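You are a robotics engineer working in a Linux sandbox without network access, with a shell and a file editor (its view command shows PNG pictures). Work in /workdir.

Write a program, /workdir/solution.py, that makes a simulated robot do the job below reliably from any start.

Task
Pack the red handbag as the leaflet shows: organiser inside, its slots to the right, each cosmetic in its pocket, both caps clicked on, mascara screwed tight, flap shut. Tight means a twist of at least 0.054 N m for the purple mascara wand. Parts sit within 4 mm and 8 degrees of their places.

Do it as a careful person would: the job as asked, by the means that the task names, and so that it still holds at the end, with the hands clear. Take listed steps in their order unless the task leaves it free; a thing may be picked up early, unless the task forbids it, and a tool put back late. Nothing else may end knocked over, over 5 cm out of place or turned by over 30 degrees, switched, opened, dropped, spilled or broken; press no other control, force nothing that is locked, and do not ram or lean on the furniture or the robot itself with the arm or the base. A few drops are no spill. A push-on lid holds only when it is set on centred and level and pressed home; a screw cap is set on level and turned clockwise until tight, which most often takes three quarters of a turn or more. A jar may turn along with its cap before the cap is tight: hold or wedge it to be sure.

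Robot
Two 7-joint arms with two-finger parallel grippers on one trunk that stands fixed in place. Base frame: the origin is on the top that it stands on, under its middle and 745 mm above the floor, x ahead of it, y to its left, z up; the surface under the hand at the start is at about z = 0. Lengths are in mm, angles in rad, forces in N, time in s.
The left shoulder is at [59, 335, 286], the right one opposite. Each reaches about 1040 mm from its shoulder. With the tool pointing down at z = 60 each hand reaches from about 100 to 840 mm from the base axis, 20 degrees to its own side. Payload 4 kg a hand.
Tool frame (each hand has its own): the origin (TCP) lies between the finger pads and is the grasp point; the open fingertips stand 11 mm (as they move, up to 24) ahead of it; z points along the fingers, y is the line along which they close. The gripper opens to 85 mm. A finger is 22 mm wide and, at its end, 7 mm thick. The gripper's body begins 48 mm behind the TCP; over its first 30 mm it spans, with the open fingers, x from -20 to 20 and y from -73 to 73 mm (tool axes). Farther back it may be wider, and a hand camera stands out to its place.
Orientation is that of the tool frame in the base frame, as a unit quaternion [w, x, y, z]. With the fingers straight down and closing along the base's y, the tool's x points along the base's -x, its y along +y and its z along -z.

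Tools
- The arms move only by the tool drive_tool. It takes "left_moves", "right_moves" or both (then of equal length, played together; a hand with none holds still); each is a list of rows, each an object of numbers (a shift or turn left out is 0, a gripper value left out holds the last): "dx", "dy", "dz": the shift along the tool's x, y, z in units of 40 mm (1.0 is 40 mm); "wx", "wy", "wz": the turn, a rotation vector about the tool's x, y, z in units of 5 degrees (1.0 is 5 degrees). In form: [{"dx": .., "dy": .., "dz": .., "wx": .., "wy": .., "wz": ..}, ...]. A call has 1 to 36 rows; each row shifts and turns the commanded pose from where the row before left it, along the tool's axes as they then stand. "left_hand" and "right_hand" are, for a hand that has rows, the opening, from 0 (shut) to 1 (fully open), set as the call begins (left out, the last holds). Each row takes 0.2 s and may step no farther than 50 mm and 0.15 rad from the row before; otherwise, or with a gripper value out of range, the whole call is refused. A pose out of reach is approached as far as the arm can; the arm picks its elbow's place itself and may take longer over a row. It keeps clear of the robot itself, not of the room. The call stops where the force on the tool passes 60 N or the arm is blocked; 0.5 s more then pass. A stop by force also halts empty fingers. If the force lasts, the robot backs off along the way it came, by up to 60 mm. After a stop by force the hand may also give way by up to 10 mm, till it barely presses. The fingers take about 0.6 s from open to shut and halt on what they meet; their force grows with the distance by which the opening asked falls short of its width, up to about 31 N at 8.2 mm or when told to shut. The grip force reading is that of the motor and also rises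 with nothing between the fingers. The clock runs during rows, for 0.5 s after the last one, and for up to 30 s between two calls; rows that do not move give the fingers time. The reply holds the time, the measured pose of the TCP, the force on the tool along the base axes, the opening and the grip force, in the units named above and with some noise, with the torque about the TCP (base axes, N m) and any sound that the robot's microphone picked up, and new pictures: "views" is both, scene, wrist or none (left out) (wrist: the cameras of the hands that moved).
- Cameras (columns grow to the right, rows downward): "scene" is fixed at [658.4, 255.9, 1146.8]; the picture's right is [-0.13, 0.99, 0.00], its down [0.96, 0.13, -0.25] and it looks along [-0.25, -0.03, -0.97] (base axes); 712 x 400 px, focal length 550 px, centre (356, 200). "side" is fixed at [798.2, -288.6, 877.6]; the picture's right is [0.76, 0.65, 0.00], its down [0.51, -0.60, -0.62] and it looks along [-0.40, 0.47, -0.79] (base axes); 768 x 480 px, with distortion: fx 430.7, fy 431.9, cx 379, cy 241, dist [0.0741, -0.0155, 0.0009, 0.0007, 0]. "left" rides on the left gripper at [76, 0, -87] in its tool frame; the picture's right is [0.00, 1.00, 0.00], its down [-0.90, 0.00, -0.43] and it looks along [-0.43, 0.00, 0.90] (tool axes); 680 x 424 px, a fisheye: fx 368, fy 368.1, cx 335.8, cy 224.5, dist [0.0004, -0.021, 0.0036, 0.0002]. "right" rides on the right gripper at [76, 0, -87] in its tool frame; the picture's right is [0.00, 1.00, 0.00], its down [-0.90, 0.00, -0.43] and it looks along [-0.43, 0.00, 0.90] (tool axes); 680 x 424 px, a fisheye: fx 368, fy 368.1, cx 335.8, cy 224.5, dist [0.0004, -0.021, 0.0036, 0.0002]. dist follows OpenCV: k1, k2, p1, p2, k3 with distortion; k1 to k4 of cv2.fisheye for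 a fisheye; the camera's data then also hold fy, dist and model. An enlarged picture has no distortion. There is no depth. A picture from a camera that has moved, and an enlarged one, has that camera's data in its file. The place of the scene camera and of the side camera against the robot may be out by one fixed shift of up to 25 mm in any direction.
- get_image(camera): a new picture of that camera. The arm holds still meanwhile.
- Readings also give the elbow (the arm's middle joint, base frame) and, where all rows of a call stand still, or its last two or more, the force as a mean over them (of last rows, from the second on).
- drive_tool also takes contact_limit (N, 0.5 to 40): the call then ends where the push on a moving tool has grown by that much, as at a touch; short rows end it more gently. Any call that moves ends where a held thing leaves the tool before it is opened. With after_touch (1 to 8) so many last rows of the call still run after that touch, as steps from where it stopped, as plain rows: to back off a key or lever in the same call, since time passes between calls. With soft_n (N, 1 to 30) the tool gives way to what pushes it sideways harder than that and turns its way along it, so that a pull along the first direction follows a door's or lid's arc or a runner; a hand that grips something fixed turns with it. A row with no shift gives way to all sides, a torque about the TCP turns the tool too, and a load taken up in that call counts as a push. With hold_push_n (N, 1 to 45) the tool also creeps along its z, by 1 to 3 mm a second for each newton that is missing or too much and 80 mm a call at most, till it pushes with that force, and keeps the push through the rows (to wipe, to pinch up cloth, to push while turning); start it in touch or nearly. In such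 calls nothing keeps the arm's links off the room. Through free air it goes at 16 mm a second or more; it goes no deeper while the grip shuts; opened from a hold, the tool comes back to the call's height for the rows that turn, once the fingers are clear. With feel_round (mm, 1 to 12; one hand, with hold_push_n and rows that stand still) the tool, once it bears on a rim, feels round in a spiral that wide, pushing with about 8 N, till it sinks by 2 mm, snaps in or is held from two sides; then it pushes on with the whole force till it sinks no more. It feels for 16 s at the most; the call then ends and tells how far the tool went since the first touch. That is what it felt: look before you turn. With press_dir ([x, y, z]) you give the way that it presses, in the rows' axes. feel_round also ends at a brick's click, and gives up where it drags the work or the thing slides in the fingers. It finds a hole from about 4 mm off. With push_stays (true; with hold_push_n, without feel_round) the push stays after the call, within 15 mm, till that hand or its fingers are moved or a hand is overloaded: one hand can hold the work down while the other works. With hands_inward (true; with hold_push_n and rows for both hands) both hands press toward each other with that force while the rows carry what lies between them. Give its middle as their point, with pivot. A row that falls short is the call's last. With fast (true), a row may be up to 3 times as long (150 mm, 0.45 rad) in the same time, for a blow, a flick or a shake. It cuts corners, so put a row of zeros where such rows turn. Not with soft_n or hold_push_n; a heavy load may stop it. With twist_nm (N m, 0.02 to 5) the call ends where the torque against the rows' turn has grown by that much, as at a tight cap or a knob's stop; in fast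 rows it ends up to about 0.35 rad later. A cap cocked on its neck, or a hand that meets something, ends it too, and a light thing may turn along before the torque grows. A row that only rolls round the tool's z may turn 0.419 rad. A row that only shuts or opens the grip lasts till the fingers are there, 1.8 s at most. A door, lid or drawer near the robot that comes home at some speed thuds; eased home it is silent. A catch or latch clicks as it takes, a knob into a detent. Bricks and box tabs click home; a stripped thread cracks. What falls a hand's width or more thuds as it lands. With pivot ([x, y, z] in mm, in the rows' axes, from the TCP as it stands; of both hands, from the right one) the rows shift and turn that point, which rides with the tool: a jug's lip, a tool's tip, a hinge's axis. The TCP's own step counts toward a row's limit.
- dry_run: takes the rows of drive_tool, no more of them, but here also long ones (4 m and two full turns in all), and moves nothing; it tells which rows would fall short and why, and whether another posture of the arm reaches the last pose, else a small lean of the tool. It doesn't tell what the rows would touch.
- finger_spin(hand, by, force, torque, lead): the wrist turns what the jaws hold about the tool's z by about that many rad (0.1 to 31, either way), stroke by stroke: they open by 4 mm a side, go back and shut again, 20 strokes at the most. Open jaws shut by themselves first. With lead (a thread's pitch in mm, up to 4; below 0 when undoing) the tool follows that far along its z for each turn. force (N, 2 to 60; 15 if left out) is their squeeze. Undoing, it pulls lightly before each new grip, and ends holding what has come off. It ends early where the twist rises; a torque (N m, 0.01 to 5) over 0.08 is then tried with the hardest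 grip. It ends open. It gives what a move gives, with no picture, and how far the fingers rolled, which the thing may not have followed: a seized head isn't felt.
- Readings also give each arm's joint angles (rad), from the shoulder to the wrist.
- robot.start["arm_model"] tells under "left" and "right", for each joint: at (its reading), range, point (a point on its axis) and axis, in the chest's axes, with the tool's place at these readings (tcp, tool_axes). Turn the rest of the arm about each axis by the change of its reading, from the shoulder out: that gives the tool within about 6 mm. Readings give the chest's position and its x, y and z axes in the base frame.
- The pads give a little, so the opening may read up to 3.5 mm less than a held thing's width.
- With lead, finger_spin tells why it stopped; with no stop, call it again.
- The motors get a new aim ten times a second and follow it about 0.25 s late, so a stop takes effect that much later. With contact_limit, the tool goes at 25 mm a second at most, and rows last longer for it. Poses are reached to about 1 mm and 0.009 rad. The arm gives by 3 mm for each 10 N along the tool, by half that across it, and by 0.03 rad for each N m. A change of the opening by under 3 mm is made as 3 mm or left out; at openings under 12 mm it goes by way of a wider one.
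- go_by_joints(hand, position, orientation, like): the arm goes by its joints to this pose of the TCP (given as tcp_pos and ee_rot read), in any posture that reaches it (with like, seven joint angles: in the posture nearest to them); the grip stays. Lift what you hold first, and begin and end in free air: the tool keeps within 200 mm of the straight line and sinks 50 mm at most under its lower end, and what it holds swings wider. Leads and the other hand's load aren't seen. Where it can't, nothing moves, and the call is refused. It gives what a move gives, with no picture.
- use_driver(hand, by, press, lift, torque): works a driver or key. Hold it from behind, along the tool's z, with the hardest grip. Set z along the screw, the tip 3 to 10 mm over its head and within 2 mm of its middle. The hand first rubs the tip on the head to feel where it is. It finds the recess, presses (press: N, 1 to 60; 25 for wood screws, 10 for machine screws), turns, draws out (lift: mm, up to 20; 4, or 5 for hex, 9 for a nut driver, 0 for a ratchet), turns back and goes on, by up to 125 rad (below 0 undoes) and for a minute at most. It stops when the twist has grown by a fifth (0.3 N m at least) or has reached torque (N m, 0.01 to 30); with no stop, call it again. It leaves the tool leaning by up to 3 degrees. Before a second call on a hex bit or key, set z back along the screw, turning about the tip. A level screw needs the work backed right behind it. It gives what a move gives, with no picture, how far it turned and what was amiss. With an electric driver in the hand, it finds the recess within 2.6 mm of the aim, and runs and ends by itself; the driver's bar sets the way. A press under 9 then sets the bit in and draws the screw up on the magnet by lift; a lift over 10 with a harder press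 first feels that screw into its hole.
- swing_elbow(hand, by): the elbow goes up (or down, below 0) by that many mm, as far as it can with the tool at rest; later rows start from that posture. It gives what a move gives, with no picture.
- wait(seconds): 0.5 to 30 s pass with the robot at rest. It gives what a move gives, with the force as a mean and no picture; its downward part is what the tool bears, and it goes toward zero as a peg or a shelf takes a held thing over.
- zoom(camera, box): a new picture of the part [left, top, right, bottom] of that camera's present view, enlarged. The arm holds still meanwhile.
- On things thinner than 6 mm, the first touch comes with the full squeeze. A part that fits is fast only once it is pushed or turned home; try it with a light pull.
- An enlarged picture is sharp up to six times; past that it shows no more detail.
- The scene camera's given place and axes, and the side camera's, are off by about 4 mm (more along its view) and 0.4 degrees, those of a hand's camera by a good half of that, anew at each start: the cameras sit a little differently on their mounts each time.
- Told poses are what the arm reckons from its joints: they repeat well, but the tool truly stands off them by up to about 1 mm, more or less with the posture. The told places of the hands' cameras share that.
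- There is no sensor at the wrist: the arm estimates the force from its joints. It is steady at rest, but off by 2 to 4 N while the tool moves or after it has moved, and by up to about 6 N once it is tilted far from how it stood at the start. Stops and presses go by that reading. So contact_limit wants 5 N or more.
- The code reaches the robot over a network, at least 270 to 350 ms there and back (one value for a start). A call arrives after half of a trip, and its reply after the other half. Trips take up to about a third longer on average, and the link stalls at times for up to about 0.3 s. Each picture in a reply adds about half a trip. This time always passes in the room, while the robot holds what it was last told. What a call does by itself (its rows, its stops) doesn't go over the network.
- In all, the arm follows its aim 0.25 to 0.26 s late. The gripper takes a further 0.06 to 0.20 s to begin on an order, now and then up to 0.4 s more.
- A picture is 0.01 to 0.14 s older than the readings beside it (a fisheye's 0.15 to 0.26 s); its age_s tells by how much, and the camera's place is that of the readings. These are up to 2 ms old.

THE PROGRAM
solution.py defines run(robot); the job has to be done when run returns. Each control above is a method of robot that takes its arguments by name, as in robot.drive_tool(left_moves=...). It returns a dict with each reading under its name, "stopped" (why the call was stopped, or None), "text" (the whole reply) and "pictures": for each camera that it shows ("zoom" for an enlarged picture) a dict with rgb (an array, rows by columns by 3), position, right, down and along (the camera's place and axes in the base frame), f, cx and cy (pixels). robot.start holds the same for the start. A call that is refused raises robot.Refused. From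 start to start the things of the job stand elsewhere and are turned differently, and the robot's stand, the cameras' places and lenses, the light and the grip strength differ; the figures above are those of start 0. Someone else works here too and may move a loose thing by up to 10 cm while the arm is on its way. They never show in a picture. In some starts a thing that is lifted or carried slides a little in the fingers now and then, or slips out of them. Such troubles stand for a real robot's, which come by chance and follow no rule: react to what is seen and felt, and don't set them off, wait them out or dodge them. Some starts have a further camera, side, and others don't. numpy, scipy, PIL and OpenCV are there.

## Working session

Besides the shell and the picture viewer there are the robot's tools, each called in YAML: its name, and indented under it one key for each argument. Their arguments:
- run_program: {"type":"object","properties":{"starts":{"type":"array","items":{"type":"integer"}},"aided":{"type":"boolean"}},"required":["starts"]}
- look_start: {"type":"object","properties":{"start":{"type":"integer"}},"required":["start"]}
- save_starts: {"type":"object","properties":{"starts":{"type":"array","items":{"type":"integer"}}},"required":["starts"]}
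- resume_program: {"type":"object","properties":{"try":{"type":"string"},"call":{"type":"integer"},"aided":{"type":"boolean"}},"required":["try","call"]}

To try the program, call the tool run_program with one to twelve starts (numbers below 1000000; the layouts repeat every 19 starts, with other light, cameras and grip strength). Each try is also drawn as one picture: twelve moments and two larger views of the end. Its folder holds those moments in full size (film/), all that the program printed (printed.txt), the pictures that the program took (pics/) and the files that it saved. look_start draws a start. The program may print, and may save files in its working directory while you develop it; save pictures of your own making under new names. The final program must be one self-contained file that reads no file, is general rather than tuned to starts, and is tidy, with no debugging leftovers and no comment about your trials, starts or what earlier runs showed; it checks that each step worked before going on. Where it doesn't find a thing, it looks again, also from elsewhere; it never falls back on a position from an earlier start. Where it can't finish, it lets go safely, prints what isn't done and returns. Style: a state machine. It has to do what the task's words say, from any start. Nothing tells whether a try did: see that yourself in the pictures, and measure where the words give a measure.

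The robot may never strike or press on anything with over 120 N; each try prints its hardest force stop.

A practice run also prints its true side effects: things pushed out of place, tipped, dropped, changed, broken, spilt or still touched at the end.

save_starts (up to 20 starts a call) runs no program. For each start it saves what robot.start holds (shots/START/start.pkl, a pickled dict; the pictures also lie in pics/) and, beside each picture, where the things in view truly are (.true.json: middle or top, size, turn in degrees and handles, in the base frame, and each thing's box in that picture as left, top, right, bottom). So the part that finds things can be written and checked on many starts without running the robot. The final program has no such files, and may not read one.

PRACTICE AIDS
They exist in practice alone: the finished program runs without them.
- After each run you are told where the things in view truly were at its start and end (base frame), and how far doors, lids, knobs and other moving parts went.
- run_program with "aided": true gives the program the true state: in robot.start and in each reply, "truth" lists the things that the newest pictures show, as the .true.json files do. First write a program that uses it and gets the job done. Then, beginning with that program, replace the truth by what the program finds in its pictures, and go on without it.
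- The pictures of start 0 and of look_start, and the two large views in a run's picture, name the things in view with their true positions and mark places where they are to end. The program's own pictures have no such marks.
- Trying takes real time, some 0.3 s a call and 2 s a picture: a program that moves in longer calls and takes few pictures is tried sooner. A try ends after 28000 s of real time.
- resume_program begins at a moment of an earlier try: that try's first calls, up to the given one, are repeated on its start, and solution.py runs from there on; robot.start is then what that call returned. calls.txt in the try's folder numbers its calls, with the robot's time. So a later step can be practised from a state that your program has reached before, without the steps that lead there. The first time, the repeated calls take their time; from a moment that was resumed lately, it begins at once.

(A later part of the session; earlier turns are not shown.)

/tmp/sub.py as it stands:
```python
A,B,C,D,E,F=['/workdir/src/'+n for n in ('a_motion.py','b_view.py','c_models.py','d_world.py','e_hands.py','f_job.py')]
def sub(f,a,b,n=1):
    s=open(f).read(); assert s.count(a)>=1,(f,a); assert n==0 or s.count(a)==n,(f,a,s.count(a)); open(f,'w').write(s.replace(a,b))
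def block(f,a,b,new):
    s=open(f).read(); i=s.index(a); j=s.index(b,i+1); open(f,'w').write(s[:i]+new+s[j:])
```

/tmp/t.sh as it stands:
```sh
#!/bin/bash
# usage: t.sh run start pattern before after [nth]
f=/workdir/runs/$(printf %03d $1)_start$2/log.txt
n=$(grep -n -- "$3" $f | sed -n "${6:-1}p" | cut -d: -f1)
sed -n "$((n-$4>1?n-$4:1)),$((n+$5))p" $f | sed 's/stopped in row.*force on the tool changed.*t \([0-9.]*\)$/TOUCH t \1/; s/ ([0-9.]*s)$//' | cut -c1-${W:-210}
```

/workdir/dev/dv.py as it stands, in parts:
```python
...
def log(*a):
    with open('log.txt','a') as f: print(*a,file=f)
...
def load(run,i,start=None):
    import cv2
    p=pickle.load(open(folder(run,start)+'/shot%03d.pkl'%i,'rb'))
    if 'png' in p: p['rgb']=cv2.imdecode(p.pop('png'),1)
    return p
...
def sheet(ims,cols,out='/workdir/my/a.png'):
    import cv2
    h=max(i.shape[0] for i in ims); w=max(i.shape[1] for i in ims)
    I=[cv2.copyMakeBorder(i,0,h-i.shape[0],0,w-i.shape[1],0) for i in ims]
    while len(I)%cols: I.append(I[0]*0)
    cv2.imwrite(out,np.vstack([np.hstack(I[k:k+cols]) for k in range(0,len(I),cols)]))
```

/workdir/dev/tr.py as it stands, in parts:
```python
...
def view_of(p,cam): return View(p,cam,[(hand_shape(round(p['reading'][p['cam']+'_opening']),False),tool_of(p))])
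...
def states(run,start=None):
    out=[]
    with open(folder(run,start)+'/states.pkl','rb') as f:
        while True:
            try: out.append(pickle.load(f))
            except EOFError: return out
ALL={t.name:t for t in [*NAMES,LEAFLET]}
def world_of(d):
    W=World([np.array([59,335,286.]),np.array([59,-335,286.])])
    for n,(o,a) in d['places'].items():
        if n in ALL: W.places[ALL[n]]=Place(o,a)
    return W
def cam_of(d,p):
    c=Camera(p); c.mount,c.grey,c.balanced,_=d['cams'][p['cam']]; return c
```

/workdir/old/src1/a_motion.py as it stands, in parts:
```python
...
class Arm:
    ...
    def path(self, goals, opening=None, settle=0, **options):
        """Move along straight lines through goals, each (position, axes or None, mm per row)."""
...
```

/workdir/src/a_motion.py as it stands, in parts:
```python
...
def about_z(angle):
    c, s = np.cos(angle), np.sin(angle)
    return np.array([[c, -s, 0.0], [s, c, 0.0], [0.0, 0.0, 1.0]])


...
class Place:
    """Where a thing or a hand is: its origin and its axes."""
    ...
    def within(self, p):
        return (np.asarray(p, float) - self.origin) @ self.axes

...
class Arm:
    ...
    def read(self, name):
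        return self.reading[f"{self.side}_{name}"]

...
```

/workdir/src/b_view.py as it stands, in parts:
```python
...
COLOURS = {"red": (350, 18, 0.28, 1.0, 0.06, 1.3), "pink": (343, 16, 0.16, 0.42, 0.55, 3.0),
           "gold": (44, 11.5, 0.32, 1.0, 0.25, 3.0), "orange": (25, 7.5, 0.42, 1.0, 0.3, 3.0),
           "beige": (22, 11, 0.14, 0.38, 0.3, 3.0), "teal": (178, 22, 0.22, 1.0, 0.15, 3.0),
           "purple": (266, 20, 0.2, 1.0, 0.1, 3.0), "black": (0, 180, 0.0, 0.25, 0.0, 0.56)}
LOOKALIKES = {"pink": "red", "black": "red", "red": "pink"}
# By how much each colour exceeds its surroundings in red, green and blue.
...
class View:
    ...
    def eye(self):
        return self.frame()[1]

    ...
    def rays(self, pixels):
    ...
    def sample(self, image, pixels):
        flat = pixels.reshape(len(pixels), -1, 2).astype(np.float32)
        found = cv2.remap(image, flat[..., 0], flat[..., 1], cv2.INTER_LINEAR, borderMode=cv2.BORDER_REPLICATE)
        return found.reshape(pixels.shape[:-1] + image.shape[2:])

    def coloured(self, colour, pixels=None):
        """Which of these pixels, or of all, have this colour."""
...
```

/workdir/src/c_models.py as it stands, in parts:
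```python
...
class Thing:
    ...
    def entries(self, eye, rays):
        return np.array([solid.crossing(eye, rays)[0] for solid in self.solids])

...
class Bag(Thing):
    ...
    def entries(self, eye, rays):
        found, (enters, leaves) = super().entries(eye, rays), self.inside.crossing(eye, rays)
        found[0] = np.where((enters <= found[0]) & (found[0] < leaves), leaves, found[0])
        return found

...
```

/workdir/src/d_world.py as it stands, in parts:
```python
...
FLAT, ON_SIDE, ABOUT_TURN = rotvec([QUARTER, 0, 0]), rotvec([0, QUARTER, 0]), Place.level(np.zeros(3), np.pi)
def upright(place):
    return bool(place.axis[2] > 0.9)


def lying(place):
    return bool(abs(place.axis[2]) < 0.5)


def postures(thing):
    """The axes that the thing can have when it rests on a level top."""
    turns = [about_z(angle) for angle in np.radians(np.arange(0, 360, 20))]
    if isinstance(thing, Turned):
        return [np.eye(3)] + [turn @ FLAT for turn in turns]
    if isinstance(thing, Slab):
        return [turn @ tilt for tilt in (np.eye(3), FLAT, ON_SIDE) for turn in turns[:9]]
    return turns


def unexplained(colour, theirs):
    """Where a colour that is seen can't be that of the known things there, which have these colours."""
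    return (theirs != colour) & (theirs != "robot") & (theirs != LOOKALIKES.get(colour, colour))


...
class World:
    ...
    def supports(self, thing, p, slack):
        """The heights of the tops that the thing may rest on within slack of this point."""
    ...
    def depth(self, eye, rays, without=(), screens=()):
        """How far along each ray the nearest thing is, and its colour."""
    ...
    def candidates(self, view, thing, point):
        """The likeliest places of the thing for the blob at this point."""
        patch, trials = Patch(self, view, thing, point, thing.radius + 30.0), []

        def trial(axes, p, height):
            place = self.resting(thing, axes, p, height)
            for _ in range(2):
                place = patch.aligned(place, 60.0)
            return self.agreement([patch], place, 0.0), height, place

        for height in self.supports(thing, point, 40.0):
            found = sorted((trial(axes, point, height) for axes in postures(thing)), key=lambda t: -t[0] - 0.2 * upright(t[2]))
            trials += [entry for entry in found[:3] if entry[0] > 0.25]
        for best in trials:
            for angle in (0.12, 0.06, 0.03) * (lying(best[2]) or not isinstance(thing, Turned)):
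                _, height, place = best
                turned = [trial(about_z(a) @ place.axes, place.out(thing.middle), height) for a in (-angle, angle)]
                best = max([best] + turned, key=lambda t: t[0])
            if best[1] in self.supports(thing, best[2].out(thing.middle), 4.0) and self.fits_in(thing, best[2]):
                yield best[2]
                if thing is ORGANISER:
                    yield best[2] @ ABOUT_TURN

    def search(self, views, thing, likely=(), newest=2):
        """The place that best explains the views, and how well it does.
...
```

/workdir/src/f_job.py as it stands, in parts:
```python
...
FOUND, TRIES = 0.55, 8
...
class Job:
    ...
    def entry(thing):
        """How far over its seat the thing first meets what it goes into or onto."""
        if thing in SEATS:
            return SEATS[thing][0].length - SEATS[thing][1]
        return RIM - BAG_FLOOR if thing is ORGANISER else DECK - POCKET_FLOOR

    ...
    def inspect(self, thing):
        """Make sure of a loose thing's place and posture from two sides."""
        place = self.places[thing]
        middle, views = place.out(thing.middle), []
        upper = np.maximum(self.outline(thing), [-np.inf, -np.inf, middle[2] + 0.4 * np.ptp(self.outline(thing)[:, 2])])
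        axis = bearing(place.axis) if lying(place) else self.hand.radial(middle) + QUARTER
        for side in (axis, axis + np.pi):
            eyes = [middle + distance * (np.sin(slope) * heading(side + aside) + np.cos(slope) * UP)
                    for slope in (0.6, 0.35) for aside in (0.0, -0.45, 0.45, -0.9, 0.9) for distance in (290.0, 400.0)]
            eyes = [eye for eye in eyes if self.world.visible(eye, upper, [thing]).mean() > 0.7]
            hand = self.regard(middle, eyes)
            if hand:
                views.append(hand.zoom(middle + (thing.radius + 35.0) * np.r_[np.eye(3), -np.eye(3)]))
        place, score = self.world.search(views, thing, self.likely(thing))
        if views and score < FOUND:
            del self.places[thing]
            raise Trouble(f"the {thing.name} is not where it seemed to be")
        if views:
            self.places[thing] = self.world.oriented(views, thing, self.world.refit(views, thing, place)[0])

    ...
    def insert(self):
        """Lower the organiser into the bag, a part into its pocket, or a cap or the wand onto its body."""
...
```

```bash
cd /workdir && W=230 /tmp/t.sh 49 96 "== FIND highlighter carton call 446" 0 110 | grep -v "drive\|swing"; cat > /tmp/v.py <<'E'
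import sys; sys.path.insert(0,'/workdir/dev')
exec(open('/workdir/dev/tr.py').read())
import cv2
run,start=int(sys.argv[1]),int(sys.argv[2]); colour=sys.argv[3]
S=states(run,start); ims=[]
for i in sys.argv[4:]:
    p=load(run,int(i),start); d=S[-1]; v=view_of(p,cam_of(d,p))
    im=p['rgb'][...,::-1].copy(); m=im.copy(); m[v.coloured(colour)]=(0,255,0)
    s=min(700/im.shape[1],400/im.shape[0])
    ims+= [cv2.resize(x,None,fx=s,fy=s,interpolation=cv2.INTER_AREA) for x in (im,m)]
sheet(ims,2)
E
python3 /tmp/v.py 49 96 pink 66 67 69
```

```text
== FIND highlighter carton call 446 t 862.8
 #449 shot 68 left 
    search highlighter carton -> highlighter carton [313.7 466.3  30. ] LY -88 0.81 TRUE [313.0, 465.0, 30.0] 35.0 t90
 #452 shot 69 left 
    ELBOW sim [127. 440. 687.] [ 1.97 -0.31  3.32  2.01 -0.46  0.9   1.92] real [1.408, -0.335, 2.599, 2.028, -0.175, 0.812, 1.611]
 #455 shot 70 left 
    search highlighter carton -> highlighter carton [311.9 494.1  58. ] 2.6 0.48 TRUE [313.0, 465.0, 30.0] 35.0 t90
!! TROUBLE the highlighter carton is not where it seemed to be
== RECOVER highlighter carton call 455 t 878.5
== FIND highlighter carton call 456 t 881.3
 #458 shot 71 left 
    search highlighter carton -> highlighter carton [313.8 465.9  30. ] LY -87 0.83 TRUE [313.0, 465.0, 30.0] 35.0 t90
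 #461 shot 72 left 
    search highlighter carton -> highlighter carton [312.2 493.3  58. ] 2.6 0.55 TRUE [313.0, 465.0, 30.0] 35.0 t90
!! TROUBLE the highlighter carton is not where it seemed to be
== RECOVER highlighter carton call 461 t 887.9
== FIND highlighter carton call 462 t 890.5
 #464 shot 73 left 
    search highlighter carton -> highlighter carton [314.  465.8  30. ] LY -87 0.85 TRUE [313.0, 465.0, 30.0] 35.0 t90
 #467 shot 74 left 
    search highlighter carton -> highlighter carton [312.1 493.9  58. ] 2.5 0.55 TRUE [313.0, 465.0, 30.0] 35.0 t90
    refit highlighter carton [312.1 493.9  58. ] 2.6 share 0.31 moved [-0.  0.  0.] TRUE [313.0, 465.0, 30.0] 35.0 t90 ov103
== GRASP highlighter carton call 467 t 896.5
    plan highlighter carton left cost 2.30 direct False tcp [312. 494.  97.] psi 93 axis [ 0.  0. -1.] open 60 out 1 landing highlighter carton [413.  604.5  58. ] -61.4
 #471 shot 75 left 
    refit highlighter carton [311.6 493.5  58. ] 2.6 share 0.31 moved [-0.5 -0.5  0. ] TRUE [313.0, 465.0, 30.0] 35.0 t90 ov104
    borne_out highlighter carton 0.45
!! TROUBLE the highlighter carton is not between the fingers
== RECOVER highlighter carton call 475 t 914.6
== FIND highlighter carton call 476 t 916.6
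 #479 shot 76 left 
    search highlighter carton -> highlighter carton [312.2 465.5  30. ] LY -87 0.80 TRUE [313.0, 465.0, 30.0] 35.0 t90
 #481 shot 77 left 
    search highlighter carton -> highlighter carton [311.3 493.5  58. ] 2.7 0.56 TRUE [313.0, 465.0, 30.0] 35.0 t90
    refit highlighter carton [311.3 493.5  58. ] 2.6 share 0.31 moved [-0.  0.  0.] TRUE [313.0, 465.0, 30.0] 35.0 t90 ov105
== GRASP highlighter carton call 481 t 923.6
    plan highlighter carton left cost 2.80 direct False tcp [319. 494.  99.] psi 3 axis [-0.31 -0.01 -0.95] open 24 out 1 landing highlighter carton [413.  604.5  58. ] 38.6
 #485 shot 78 left 
    refit highlighter carton [312.1 493.4  58. ] 2.6 share 0.15 moved [ 0.7 -0.1  0. ] TRUE [313.0, 465.0, 30.0] 35.0 t90 ov106
!! TROUBLE the highlighter carton is no longer where it was
== RECOVER highlighter carton call 485 t 930.9
== FIND highlighter carton call 486 t 933.2
 #489 shot 79 left 
    search highlighter carton -> highlighter carton [313.7 466.4  30. ] LY -87 0.83 TRUE [313.0, 465.0, 30.0] 35.0 t90
    ELBOW sim [102. 424. 694.] [ 1.81 -0.24  3.12  2.1  -0.42  0.78  1.66] real [1.389, -0.272, 2.597, 2.117, -0.232, 0.716, 1.464]
 #492 shot 80 left 
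    search highlighter carton -> highlighter carton [311.5 494.   58. ] 2.6 0.56 TRUE [313.0, 465.0, 30.0] 35.0 t90
    refit highlighter carton [311.5 494.   58. ] 2.5 share 0.31 moved [-0.  0.  0.] TRUE [313.0, 465.0, 30.0] 35.0 t90 ov107
== GRASP highlighter carton call 492 t 942.8
    plan highlighter carton left cost 3.01 direct False tcp [311. 500.  96.] psi 93 axis [ 0.01 -0.31 -0.95] open 60 out 1 landing highlighter carton [413.  604.5  58. ] -61.4
    ELBOW sim [139. 445. 683.] [ 2.04 -0.34  2.92  1.95 -0.15  1.11 -0.65] real [1.785, -0.374, 2.576, 1.955, -0.035, 1.084, -0.799]
 #496 shot 81 left 
    refit highlighter carton [311.7 493.4  58. ] 2.6 share 0.31 moved [ 0.2 -0.5  0. ] TRUE [313.0, 465.0, 30.0] 35.0 t90 ov108
    borne_out highlighter carton 0.64
!! TROUBLE the highlighter carton is not between the fingers
== RECOVER highlighter carton call 500 t 959.5
== FIND highlighter carton call 501 t 961.5
 #504 shot 82 left 
    search highlighter carton -> highlighter carton [312.3 465.7  30. ] LY 92 0.83 TRUE [313.0, 465.0, 30.0] 35.0 t90
 #506 shot 83 left 
    search highlighter carton -> highlighter carton [311.6 493.4  58. ] 2.6 0.56 TRUE [313.0, 465.0, 30.0] 35.0 t90
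    refit highlighter carton [311.6 493.4  58. ] 2.5 share 0.31 moved [-0.  0.  0.] TRUE [313.0, 465.0, 30.0] 35.0 t90 ov109
== GRASP highlighter carton call 506 t 969.3
    plan highlighter carton left cost 3.46 direct False tcp [312. 493.  97.] psi -87 axis [ 0.  0. -1.] open 60 out 1 landing highlighter carton [413.  604.5  58. ] 118.6
```

View /workdir/my/a.png

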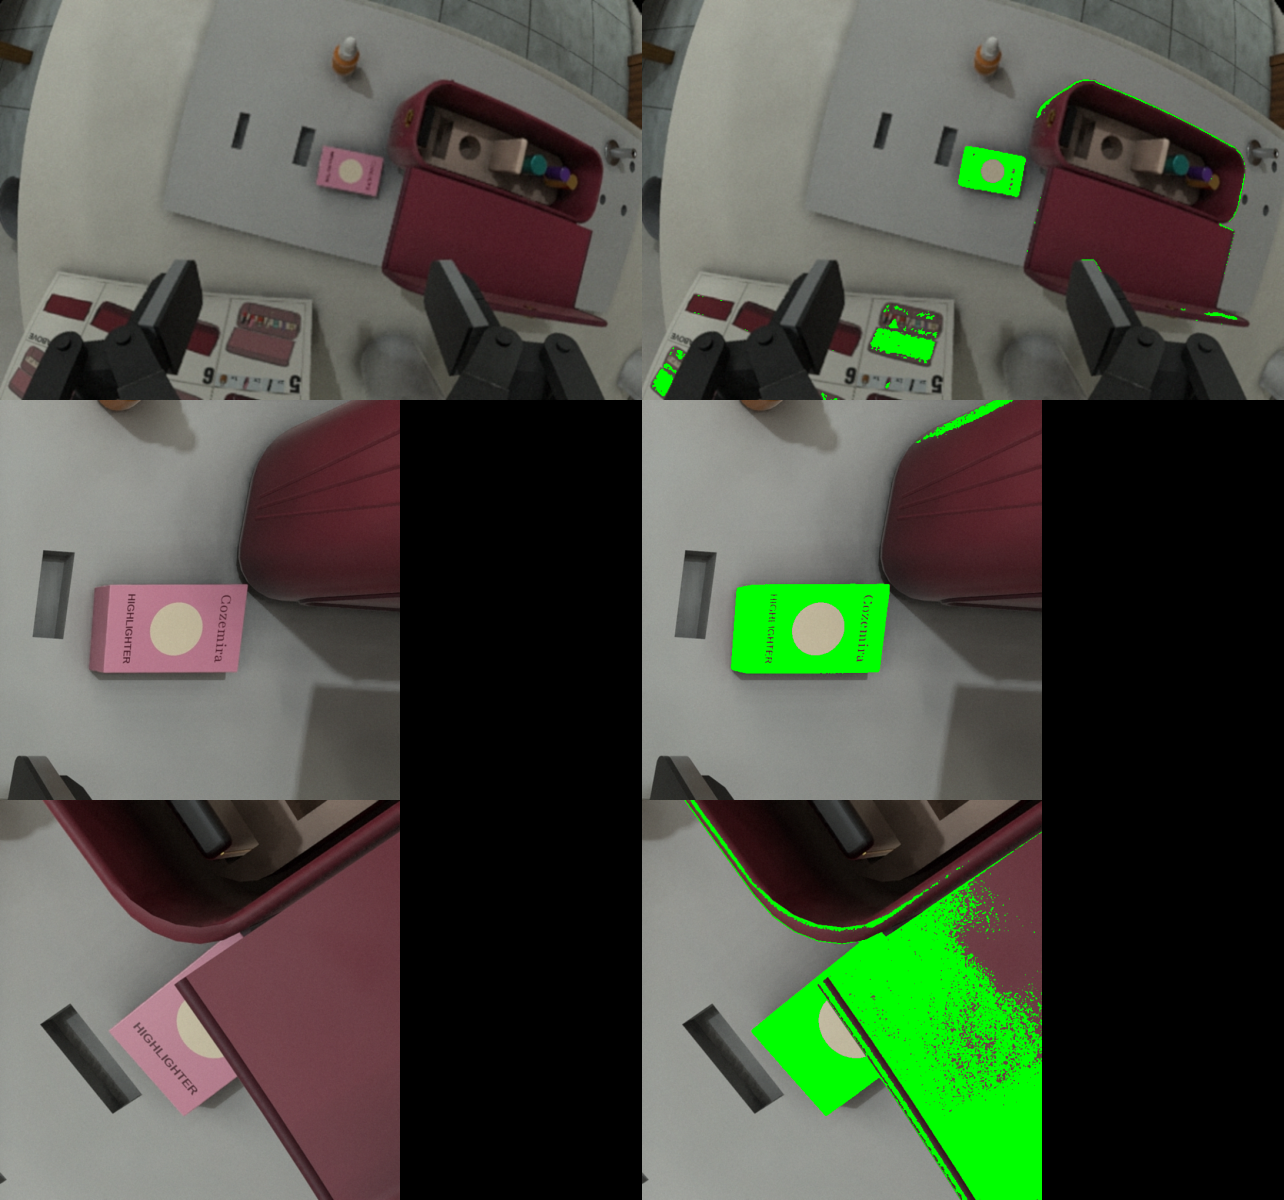

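```bash
cd /workdir && cat > /tmp/finds.py <<'E'
"""replay the searches of the FIND states that have a thing out of its place"""
import sys,re,time; sys.path.insert(0,'/workdir/dev')
exec(open('/workdir/dev/tr.py').read())
def cases(runs):
    for run in runs:
        for d in sorted(glob.glob('/workdir/runs/%03d_start*'%run)):
            start=int(d.split('start')[1])
            if not os.path.exists(d+'/log.txt'): continue
            L=open(d+'/log.txt').read().split('\n'); seen=set()
            for k,l in enumerate(L):
                m=re.match(r'== FIND (.*) call (\d+)',l)
                if not m: continue
                name,call=m[1],int(m[2]); shots=[]; allshots=[]; n=0; prev=None
                for l2 in L[k+1:]:
                    if l2.startswith('=='): break
                    s=re.match(r' #\d+ shot (\d+)',l2)
                    if s: shots.append(int(s[1]))
                    s=re.match(r'    search (.*?) -> (.*?) (-?[\d.]+) TRUE \[(.*)\] (\S+) t(\d+)',l2)
                    if s and shots:
                        true=np.array(eval(s[4])); key=(name,tuple((true/6).round()),len([1 for x in seen if x[:2]==(name,tuple((true/6).round()))]))
                        yield run,start,name,call,list(shots),list(allshots),true,int(s[6]),float(s[3]),s[2]
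                        allshots+=shots; shots=[]
def likely(W,th): return [W.places[BOARD]@Place(RESTS[th])] if th in RESTS else []
if __name__=='__main__':
    runs=[int(a) for a in sys.argv[1].split(',')]; only=sys.argv[2] if len(sys.argv)>2 else ''
    count={}; last=None
    for run,start,name,call,shots,before,true,tilt,old,oldtext in cases(runs):
        if only not in name or true[2]<0: continue
        key=(run,start,name,tuple((true/8).round()))
        count.setdefault(key,set()).add(call)
        if len(count[key])>2: continue
        d=[x for x in states(run,start) if x['call']==call and x['state']=='find'][-1]; W=world_of(d); th=ALL[name]; W.places.pop(th,None)
        P=[load(run,i,start) for i in shots]; zoomed=P[-1].get('model') is None
        if not zoomed: P=[load(run,i,start) for i in before]+P
        V=[view_of(p,cam_of(d,p)) for p in P]; t0=time.process_time()
        lk=likely(W,th)+([last[1]] if zoomed and last and last[0]==(run,start,call) and last[1] is not None and 'P' in os.environ.get('OPT','') else [])
        pl,sc=W.search(V,th,lk,2 if zoomed else len(shots)); last=((run,start,call),pl)
        err=np.linalg.norm(pl.out(th.middle)-true) if pl is not None else 999
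        ok=err<9 and (lying(pl)==(45<tilt<135))
        print('%d:%d %-18s %s %-10s t%-3d old %.2f new %.2f err %3.0f %s %s %.1fs'%(run,start,name,'Z' if zoomed else 'o',shots,tilt,old,sc,err,'' if pl is None else 'LY' if lying(pl) else 'up',('ok' if ok else 'WRONG') if sc>=FOUND else ('low' if ok else 'miss'),time.process_time()-t0),flush=True)
E
(python3 /tmp/finds.py 48,49 > /tmp/f0.txt &  python3 /tmp/finds.py 43,44,45,46,47 > /tmp/f1.txt; wait); cat /tmp/f0.txt /tmp/f1.txt | awk '{print $(NF-1)}' | sort | uniq -c; cat /tmp/f0.txt /tmp/f1.txt | grep -v " ok "
```

```text
     12 WRONG
     11 low
     13 miss
    208 ok
48:103 mascara            o [22]       t0   old 0.86 new 0.86 err  12 up WRONG 0.2s
48:103 mascara            Z [23, 24]   t0   old 0.59 new 0.59 err  12 up WRONG 0.6s
48:103 lipstick           o [35]       t0   old 0.52 new 0.52 err   2 up low 0.3s
48:103 mascara wand       o [81]       t90  old 0.66 new 0.66 err  23 up WRONG 0.5s
48:105 lipstick           o [31]       t0   old 0.09 new 0.08 err  25 up miss 0.4s
48:109 mascara            Z [33]       t90  old 0.63 new 0.43 err  19 up miss 0.1s
48:96 serum              o [82]       t0   old 0.49 new 0.49 err   1 up low 0.5s
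49:103 blusher compact    Z [45, 46]   t90  old 0.44 new 0.44 err  35 up miss 1.2s
49:103 blusher compact    Z [48, 49]   t90  old 0.47 new 0.47 err  35 up miss 1.2s
49:109 blusher compact    o [64]       t90  old 0.71 new 0.71 err  66 up WRONG 0.7s
49:109 blusher compact    Z [65, 66]   t90  old 0.56 new 0.56 err  18 up WRONG 0.8s
49:109 blusher compact    o [68]       t90  old 0.57 new 0.57 err  62 up WRONG 1.0s
49:109 serum              o [98]       t90  old 0.49 new 0.49 err  42 LY miss 1.1s
49:109 serum              o [99]       t90  old 0.54 new 0.54 err   2 LY low 1.3s
49:109 serum              o [100]      t90  old 0.51 new 0.51 err   2 LY low 0.7s
49:109 serum              o [101]      t90  old 0.44 new 0.44 err   7 LY low 0.9s
49:109 serum              o [102]      t90  old 0.55 new 0.55 err   3 LY low 1.1s
49:109 serum              Z [104, 105] t90  old 0.52 new 0.52 err   1 LY low 0.9s
49:109 serum              o [106]      t90  old 0.48 new 0.48 err   3 LY low 0.7s
49:109 serum              o [107]      t90  old 0.49 new 0.49 err   2 LY low 0.6s
49:109 serum              o [108]      t90  old 0.52 new 0.52 err   2 LY low 0.8s
49:109 serum              o [109]      t90  old 0.49 new 0.49 err  45 LY miss 0.9s
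49:109 serum              Z [111, 112] t90  old 0.51 new 0.51 err   2 LY low 0.9s
49:3 perfume            o [13]       t90  old 0.84 new 0.84 err  19 LY WRONG 0.5s
49:3 blusher compact    Z [76, 77]   t90  old 0.41 new 0.41 err  33 up miss 1.0s
49:3 blusher compact    Z [79, 80]   t90  old 0.42 new 0.42 err  34 up miss 1.1s
49:4 blusher compact    Z [81, 82]   t90  old 0.35 new 0.35 err  31 up miss 0.9s
49:4 blusher compact    o [83]       t90  old 0.50 new 0.50 err  34 up miss 0.7s
49:4 blusher compact    Z [85, 86]   t90  old 0.43 new 0.43 err  29 up miss 0.8s
49:96 highlighter carton Z [67]       t90  old 0.51 new 0.51 err  40 up miss 0.2s
49:96 highlighter carton Z [69, 70]   t90  old 0.48 new 0.48 err  40 up miss 0.4s
45:80 perfume            o [12]       t0   old 0.75 new 0.75 err  12 up WRONG 0.7s
45:80 perfume            Z [13, 14]   t0   old 0.68 new 0.68 err  12 up WRONG 2.2s
45:80 mascara            o [20]       t0   old 0.89 new 0.89 err  12 up WRONG 0.2s
45:80 mascara            o [24]       t0   old 0.84 new 0.84 err  77 up WRONG 0.3s
47:96 blusher compact    Z [45, 46]   t90  old 0.62 new 0.62 err  12 LY WRONG 0.8s
```

```bash
cd /workdir && python3 - <<'E'
exec(open('/tmp/sub.py').read())
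block(D,'def postures(thing):','def unexplained','''def postures(thing):
    """The axes that the thing can have when it rests on a level top, in a list for each side that it can rest on."""
    turns = [about_z(angle) for angle in np.radians(np.arange(0, 360, 20))]
    if isinstance(thing, Turned):
        return [[np.eye(3)], [turn @ FLAT for turn in turns]]
    if isinstance(thing, Slab):
        return [[turn @ tilt for turn in turns[:9]] for tilt in (np.eye(3), FLAT, ON_SIDE)]
    return [turns]


''')
sub(D,'''        for height in self.supports(thing, point, 40.0):
            found = sorted((trial(axes, point, height) for axes in postures(thing)), key=lambda t: -t[0] - 0.2 * upright(t[2]))
            trials += [entry for entry in found[:3] if entry[0] > 0.25]
''','''        for height, turns in product(self.supports(thing, point, 40.0), postures(thing)):
            found = sorted((trial(axes, point, height) for axes in turns), key=lambda t: -t[0])
            trials += [entry for entry in found[:2 if isinstance(thing, Slab) else 3] if entry[0] > 0.25]
''')
E
(python3 /tmp/finds.py 48,49 > /tmp/f0.txt &  python3 /tmp/finds.py 43,44,45,46,47 > /tmp/f1.txt; wait); cat /tmp/f0.txt /tmp/f1.txt | awk '{print $(NF-1)}' | sort | uniq -c; cat /tmp/f0.txt /tmp/f1.txt | grep -v " ok " | grep -v serum; python3 /tmp/v.py 49 109 orange 99 104 105
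```

```text
     11 WRONG
      9 low
      6 miss
    218 ok
48:103 mascara            o [22]       t0   old 0.86 new 0.86 err  12 up WRONG 0.2s
48:103 mascara            Z [23, 24]   t0   old 0.59 new 0.59 err  12 up WRONG 0.7s
48:103 lipstick           o [35]       t0   old 0.52 new 0.52 err   2 up low 0.2s
48:103 mascara wand       o [81]       t90  old 0.66 new 0.66 err  23 up WRONG 0.6s
48:105 lipstick           o [31]       t0   old 0.09 new 0.08 err  25 up miss 0.4s
48:109 mascara            Z [33]       t90  old 0.63 new 0.43 err  19 up miss 0.1s
49:109 blusher compact    o [64]       t90  old 0.71 new 0.71 err  66 up WRONG 1.0s
49:109 blusher compact    o [68]       t90  old 0.57 new 0.65 err 204 LY WRONG 1.4s
49:3 perfume            o [13]       t90  old 0.84 new 0.84 err  19 LY WRONG 0.5s
49:4 blusher compact    Z [81, 82]   t90  old 0.35 new 0.62 err 138 LY WRONG 1.6s
49:4 blusher compact    o [83]       t90  old 0.50 new 0.51 err  30 LY miss 1.1s
45:80 perfume            o [12]       t0   old 0.75 new 0.75 err  12 up WRONG 0.6s
45:80 perfume            Z [13, 14]   t0   old 0.68 new 0.68 err  12 up WRONG 2.3s
45:80 mascara            o [20]       t0   old 0.89 new 0.89 err  12 up WRONG 0.2s
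45:80 mascara            o [24]       t0   old 0.84 new 0.84 err  77 up WRONG 0.4s
```

View /workdir/my/a.png

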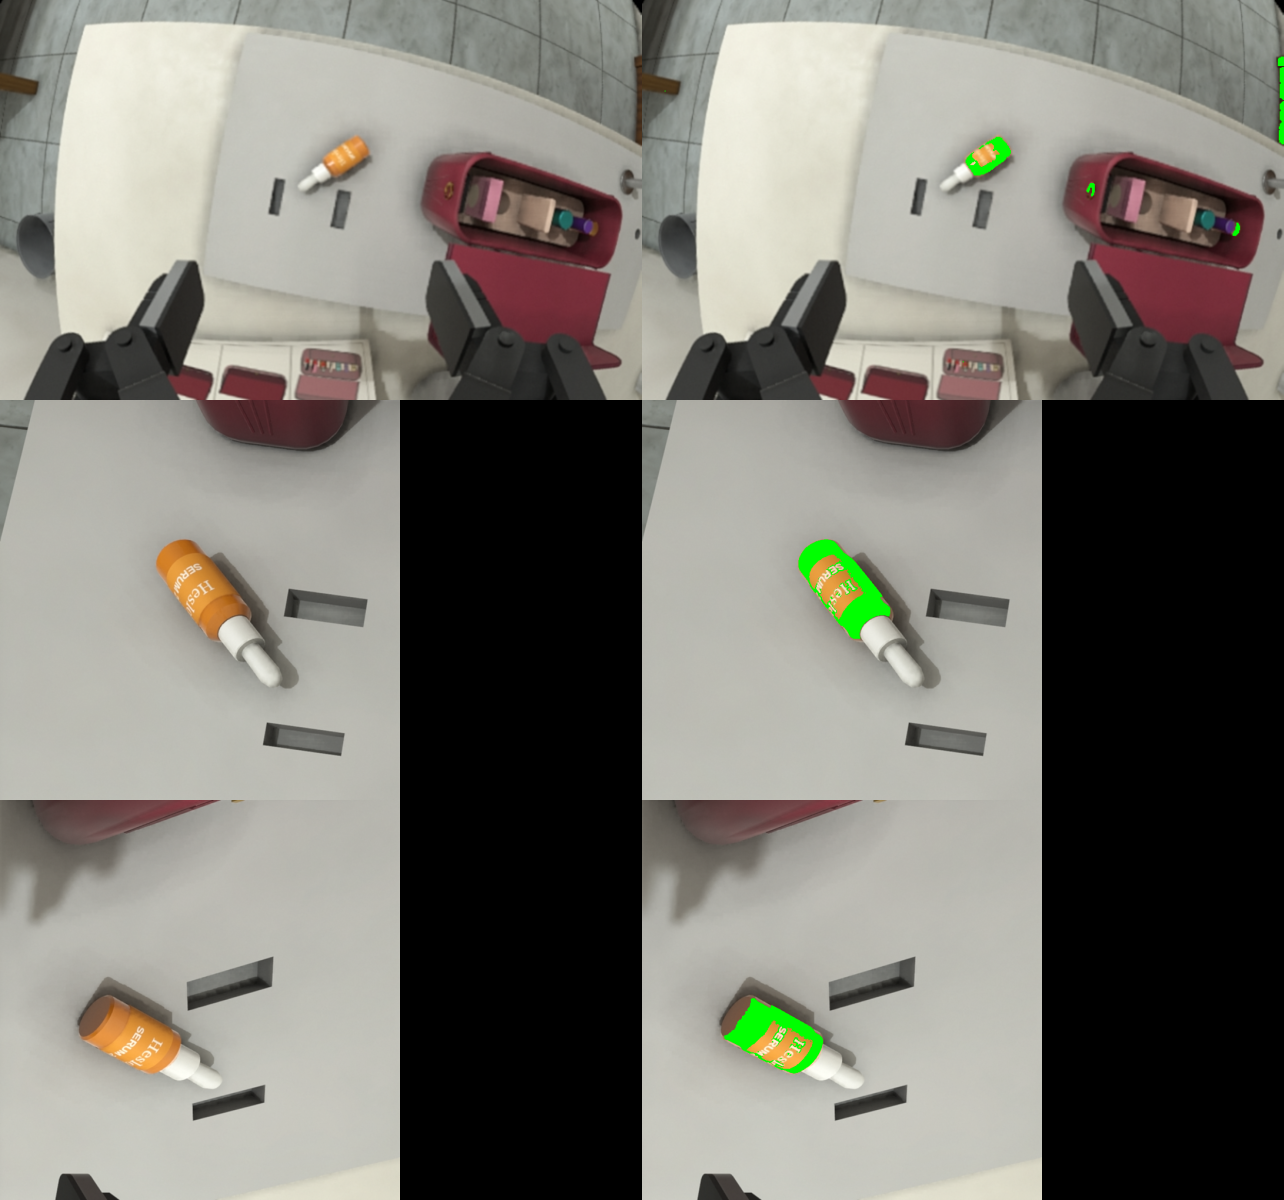

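```bash
cd /workdir && cat > /tmp/hue.py <<'E'
import sys,re,time; sys.path.insert(0,'/workdir/dev')
exec(open('/workdir/dev/tr.py').read())
res={}
for run in (45,46,47,48,49):
  for dd in sorted(glob.glob('/workdir/runs/%03d_start*'%run)):
    start=int(dd.split('start')[1])
    if not os.path.exists(dd+'/log.txt'): continue
    L=open(dd+'/log.txt').read().split('\n'); S=states(run,start)
    for th in (SERUM,LIPSTICK_CAP):
        for k,l in enumerate(L):
            m=re.match(r'== GRASP %s call (\d+)'%th.name,l)
            if not m: continue
            sh=[int(re.match(r' #\d+ shot (\d+)',x)[1]) for x in L[k:k+12] if re.match(r' #\d+ shot',x)]
            if not sh: break
            d=[x for x in S if x['call']==int(m[1]) and x['state']=='grasp'][-1]; W=world_of(d); p=load(run,sh[0],start); v=view_of(p,cam_of(d,p)); pl=W.places[th]
            px=np.mgrid[0:v.width:3,0:v.height:3].reshape(2,-1).T.astype(float); rays=v.rays(px)
            e=th.entries(pl.within(v.eye),rays@pl.axes); ok=(e.argmin(0)==0)&(e.min(0)<W.depth(v.eye,rays,[th],v.screens)[0])
            if ok.sum()<50: break
            h,s,val=cv2.split(cv2.cvtColor((v.sample(v.rgb,px[ok][:,None])/v.camera.grey).astype(np.float32),cv2.COLOR_RGB2HSV))
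            g=s>0.3
            res.setdefault(th.name,[]).append((run,start,*np.percentile(h[g],[5,25,50,75,95]).round(),*np.percentile(s[g],[5,50,95]).round(2),g.mean().round(2))); break
for n,r in res.items():
    r=np.array(r); print(n,len(r)); print(np.percentile(r[:,2:],[0,10,50,90,100],axis=0))
E
python3 /tmp/hue.py
```

```text
serum 37
[[22.   27.   28.   29.   30.    0.34  0.65  0.71  0.54]
 [22.   27.   28.6  30.   31.    0.34  0.66  0.75  0.78]
 [23.   28.   29.   30.   31.    0.35  0.67  0.77  0.85]
 [24.   28.   30.   31.   32.    0.36  0.68  0.79  0.89]
 [25.   29.   30.   31.   32.    0.36  0.69  0.79  0.9 ]]
lipstick cap 43
[[33.   37.   40.   40.   41.    0.36  0.6   0.62  0.85]
 [36.   39.   40.   40.   41.    0.37  0.61  0.63  0.87]
 [38.   40.   40.   41.   42.    0.38  0.62  0.64  0.91]
 [39.   41.   41.   42.   45.6   0.5   0.63  0.73  0.97]
 [40.   41.   42.   42.   48.    0.52  0.64  0.81  1.  ]]
```

```bash
cd /workdir && python3 - <<'E'
exec(open('/tmp/sub.py').read())
sub(B,'"orange": (25, 7.5, 0.42, 1.0, 0.3, 3.0)','"orange": (26.5, 9, 0.42, 1.0, 0.3, 3.0)')
sub(B,'LOOKALIKES = {"pink": "red", "black": "red", "red": "pink"}','LOOKALIKES = {"pink": "red", "black": "red", "red": "pink", "orange": "gold", "gold": "orange"}')
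E
python3 /tmp/finds.py 47,48,49 serum; python3 /tmp/finds.py 47,48,49 compact;  python3 /tmp/v.py 49 109 black 64 68; cp my/a.png my/b.png;  python3 /tmp/v.py 49 4 black 80 81 82
```

```text
48:105 serum              o [77]       t0   old 0.70 new 0.70 err   2 up ok 0.9s
48:105 serum              Z [78, 79]   t0   old 0.90 new 0.80 err   1 up ok 1.1s
48:96 serum              o [82]       t0   old 0.49 new 0.49 err   1 up low 0.4s
48:96 serum              o [83]       t0   old 0.68 new 0.68 err   1 up ok 0.6s
48:96 serum              Z [84, 85]   t0   old 0.79 new 0.79 err   1 up ok 1.2s
49:103 serum              o [74]       t90  old 0.80 new 0.82 err   1 LY ok 0.5s
49:103 serum              Z [75, 76]   t90  old 0.69 new 0.80 err   2 LY ok 1.4s
49:109 serum              o [98]       t90  old 0.49 new 0.78 err   1 LY ok 0.9s
49:109 serum              o [99]       t90  old 0.54 new 0.79 err   2 LY ok 1.2s
49:109 serum              o [100]      t90  old 0.51 new 0.75 err   0 LY ok 0.8s
49:109 serum              o [101]      t90  old 0.44 new 0.82 err   5 LY ok 0.7s
49:109 serum              o [102]      t90  old 0.55 new 0.78 err   3 LY ok 1.0s
49:109 serum              o [103]      t90  old 0.57 new 0.78 err   3 LY ok 0.8s
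49:109 serum              Z [104, 105] t90  old 0.52 new 0.74 err   1 LY ok 1.1s
49:109 serum              o [106]      t90  old 0.48 new 0.61 err   2 LY ok 0.7s
49:109 serum              o [107]      t90  old 0.49 new 0.67 err   1 LY ok 0.7s
49:109 serum              o [108]      t90  old 0.52 new 0.71 err   2 LY ok 0.8s
49:109 serum              o [109]      t90  old 0.49 new 0.73 err   2 LY ok 0.7s
49:109 serum              o [110]      t90  old 0.56 new 0.74 err   2 LY ok 0.9s
49:109 serum              Z [111, 112] t90  old 0.51 new 0.70 err   2 LY ok 1.1s
47:96 blusher compact    o [44]       t90  old 0.76 new 0.76 err   2 LY ok 0.6s
47:96 blusher compact    Z [45, 46]   t90  old 0.62 new 0.76 err   2 LY ok 1.3s
47:96 blusher compact    o [47]       t90  old 0.72 new 0.72 err   2 LY ok 0.9s
47:96 blusher compact    Z [48, 49]   t90  old 0.69 new 0.72 err   1 LY ok 1.6s
49:103 blusher compact    o [44]       t90  old 0.96 new 0.96 err   2 LY ok 1.4s
49:103 blusher compact    Z [45, 46]   t90  old 0.44 new 0.86 err   2 LY ok 1.9s
49:103 blusher compact    o [47]       t90  old 0.96 new 0.96 err   3 LY ok 1.2s
49:103 blusher compact    Z [48, 49]   t90  old 0.47 new 0.87 err   2 LY ok 1.9s
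49:109 blusher compact    o [64]       t90  old 0.71 new 0.71 err  66 up WRONG 1.0s
49:109 blusher compact    Z [65, 66]   t90  old 0.56 new 0.80 err   2 LY ok 1.1s
49:109 blusher compact    o [68]       t90  old 0.57 new 0.65 err 204 LY WRONG 1.5s
49:109 blusher compact    Z [69, 70]   t90  old 0.83 new 0.83 err   2 LY ok 1.7s
49:3 blusher compact    o [75]       t90  old 0.90 new 0.90 err   0 LY ok 0.9s
49:3 blusher compact    Z [76, 77]   t90  old 0.41 new 0.89 err   0 LY ok 1.6s
49:3 blusher compact    o [78]       t90  old 0.96 new 0.96 err   1 LY ok 0.9s
49:3 blusher compact    Z [79, 80]   t90  old 0.42 new 0.86 err   1 LY ok 1.6s
49:4 blusher compact    o [80]       t90  old 0.83 new 0.83 err   1 LY ok 1.4s
49:4 blusher compact    Z [81, 82]   t90  old 0.35 new 0.62 err 138 LY WRONG 1.7s
49:4 blusher compact    o [83]       t90  old 0.50 new 0.51 err  30 LY miss 1.2s
49:4 blusher compact    o [84]       t90  old 0.69 new 0.69 err   2 LY ok 0.7s
49:4 blusher compact    Z [85, 86]   t90  old 0.43 new 0.62 err   1 LY ok 1.2s
49:96 blusher compact    o [55]       t90  old 0.92 new 0.92 err   2 LY ok 1.1s
49:96 blusher compact    Z [56, 57]   t90  old 0.87 new 0.87 err   1 LY ok 1.6s
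```

View /workdir/my/b.png

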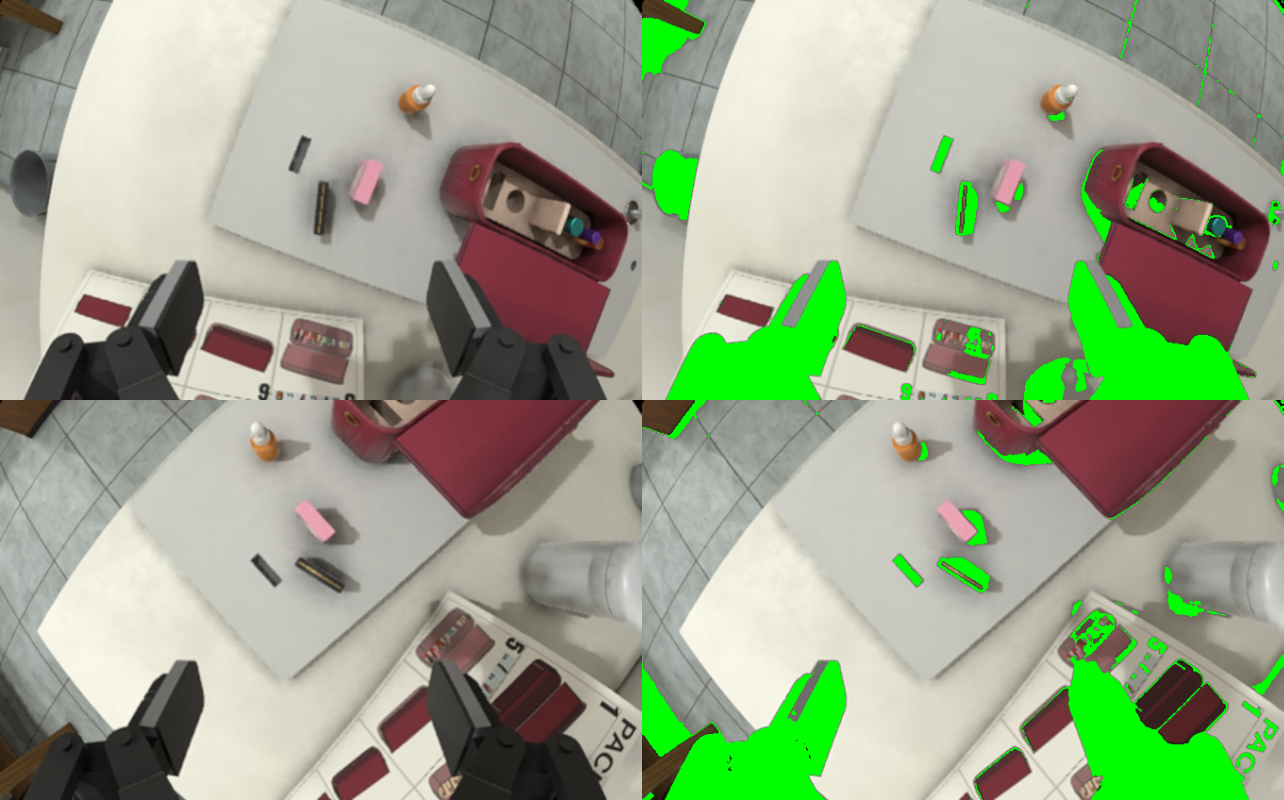

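View /workdir/my/a.png

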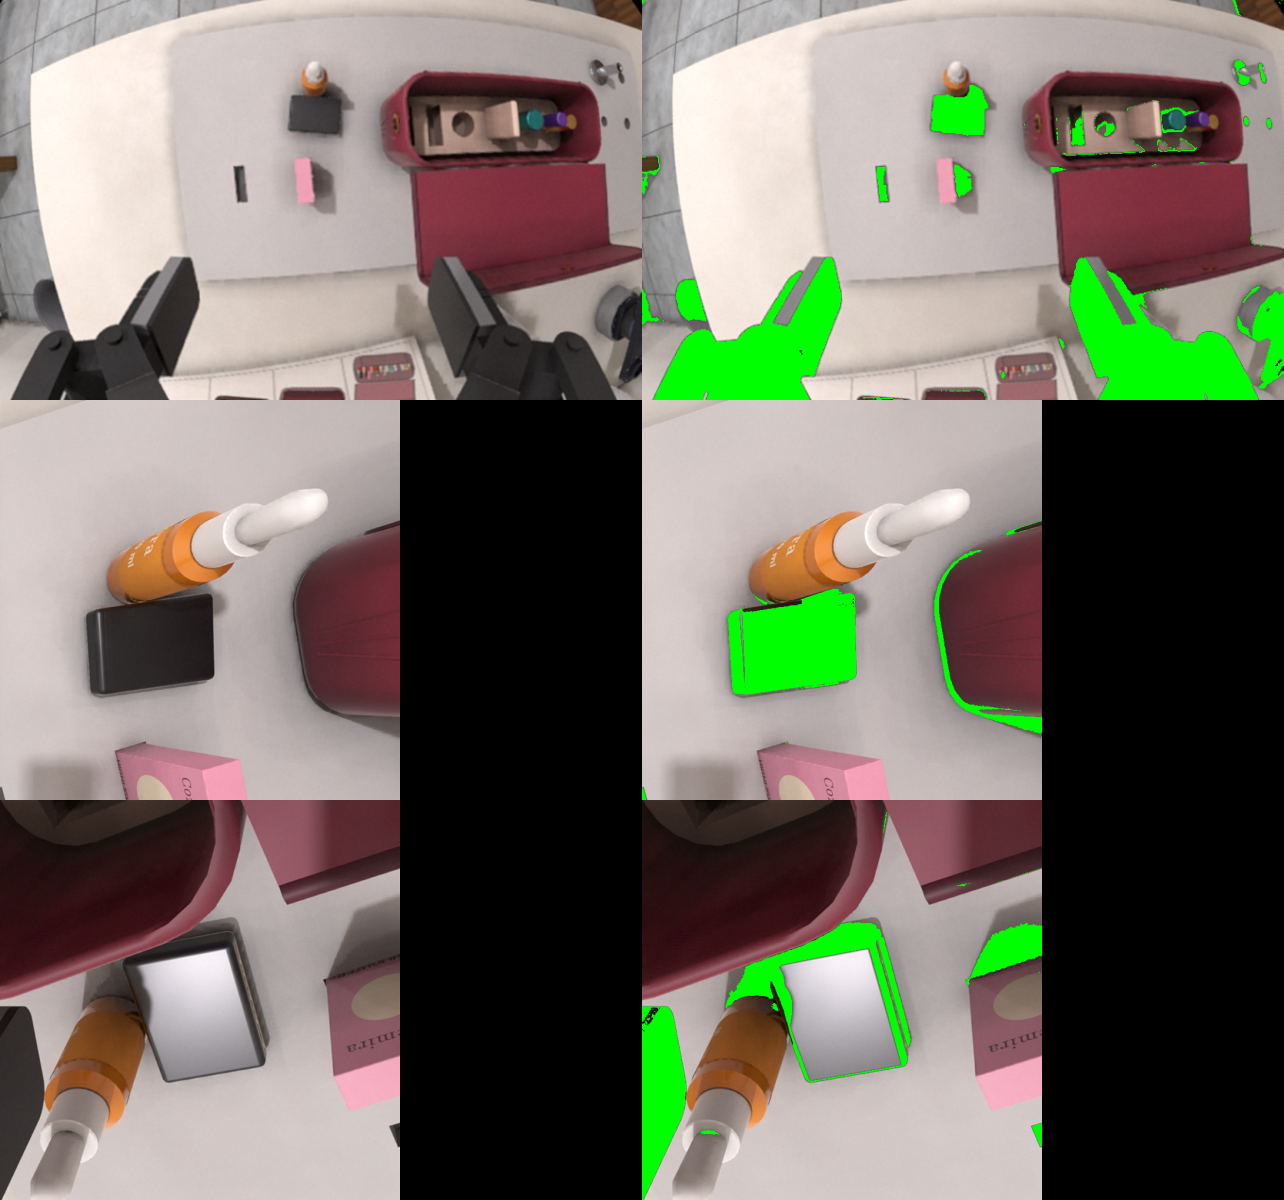

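```bash
cd /workdir && python3 - <<'E'
exec(open('/tmp/sub.py').read())
sub(F,'''        place, score = self.world.search(views, thing, self.likely(thing))
        if views and score < FOUND:''','''        place, score = self.world.search(views, thing, self.likely(thing) + [place])
        if views and score < FOUND:''')
E
export OPT=P; (python3 /tmp/finds.py 48,49 > /tmp/f0.txt &  python3 /tmp/finds.py 43,44,45,46,47 > /tmp/f1.txt; wait); cat /tmp/f0.txt /tmp/f1.txt | awk '{print $(NF-1)}' | sort | uniq -c; cat /tmp/f0.txt /tmp/f1.txt | grep -v " ok "
```

```text
     11 WRONG
      2 low
      2 miss
    229 ok
48:103 mascara            o [22]       t0   old 0.86 new 0.86 err  12 up WRONG 0.2s
48:103 mascara            Z [23, 24]   t0   old 0.59 new 0.72 err  12 up WRONG 0.9s
48:103 lipstick           o [35]       t0   old 0.52 new 0.52 err   2 up low 0.2s
48:103 mascara wand       o [81]       t90  old 0.66 new 0.66 err  23 up WRONG 0.6s
48:105 lipstick           o [31]       t0   old 0.09 new 0.08 err  25 up miss 0.4s
48:96 serum              o [82]       t0   old 0.49 new 0.49 err   1 up low 0.4s
49:109 blusher compact    o [64]       t90  old 0.71 new 0.71 err  66 up WRONG 1.0s
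49:109 blusher compact    o [68]       t90  old 0.57 new 0.65 err 204 LY WRONG 1.4s
49:3 perfume            o [13]       t90  old 0.84 new 0.84 err  19 LY WRONG 0.5s
49:4 blusher compact    o [83]       t90  old 0.50 new 0.51 err  30 LY miss 1.1s
45:80 perfume            o [12]       t0   old 0.75 new 0.75 err  12 up WRONG 0.6s
45:80 perfume            Z [13, 14]   t0   old 0.68 new 0.76 err  12 up WRONG 2.5s
45:80 mascara            o [20]       t0   old 0.89 new 0.89 err  12 up WRONG 0.2s
45:80 mascara            Z [21, 22]   t0   old 0.80 new 0.81 err  12 up WRONG 1.1s
45:80 mascara            o [24]       t0   old 0.84 new 0.84 err  77 up WRONG 0.4s
```

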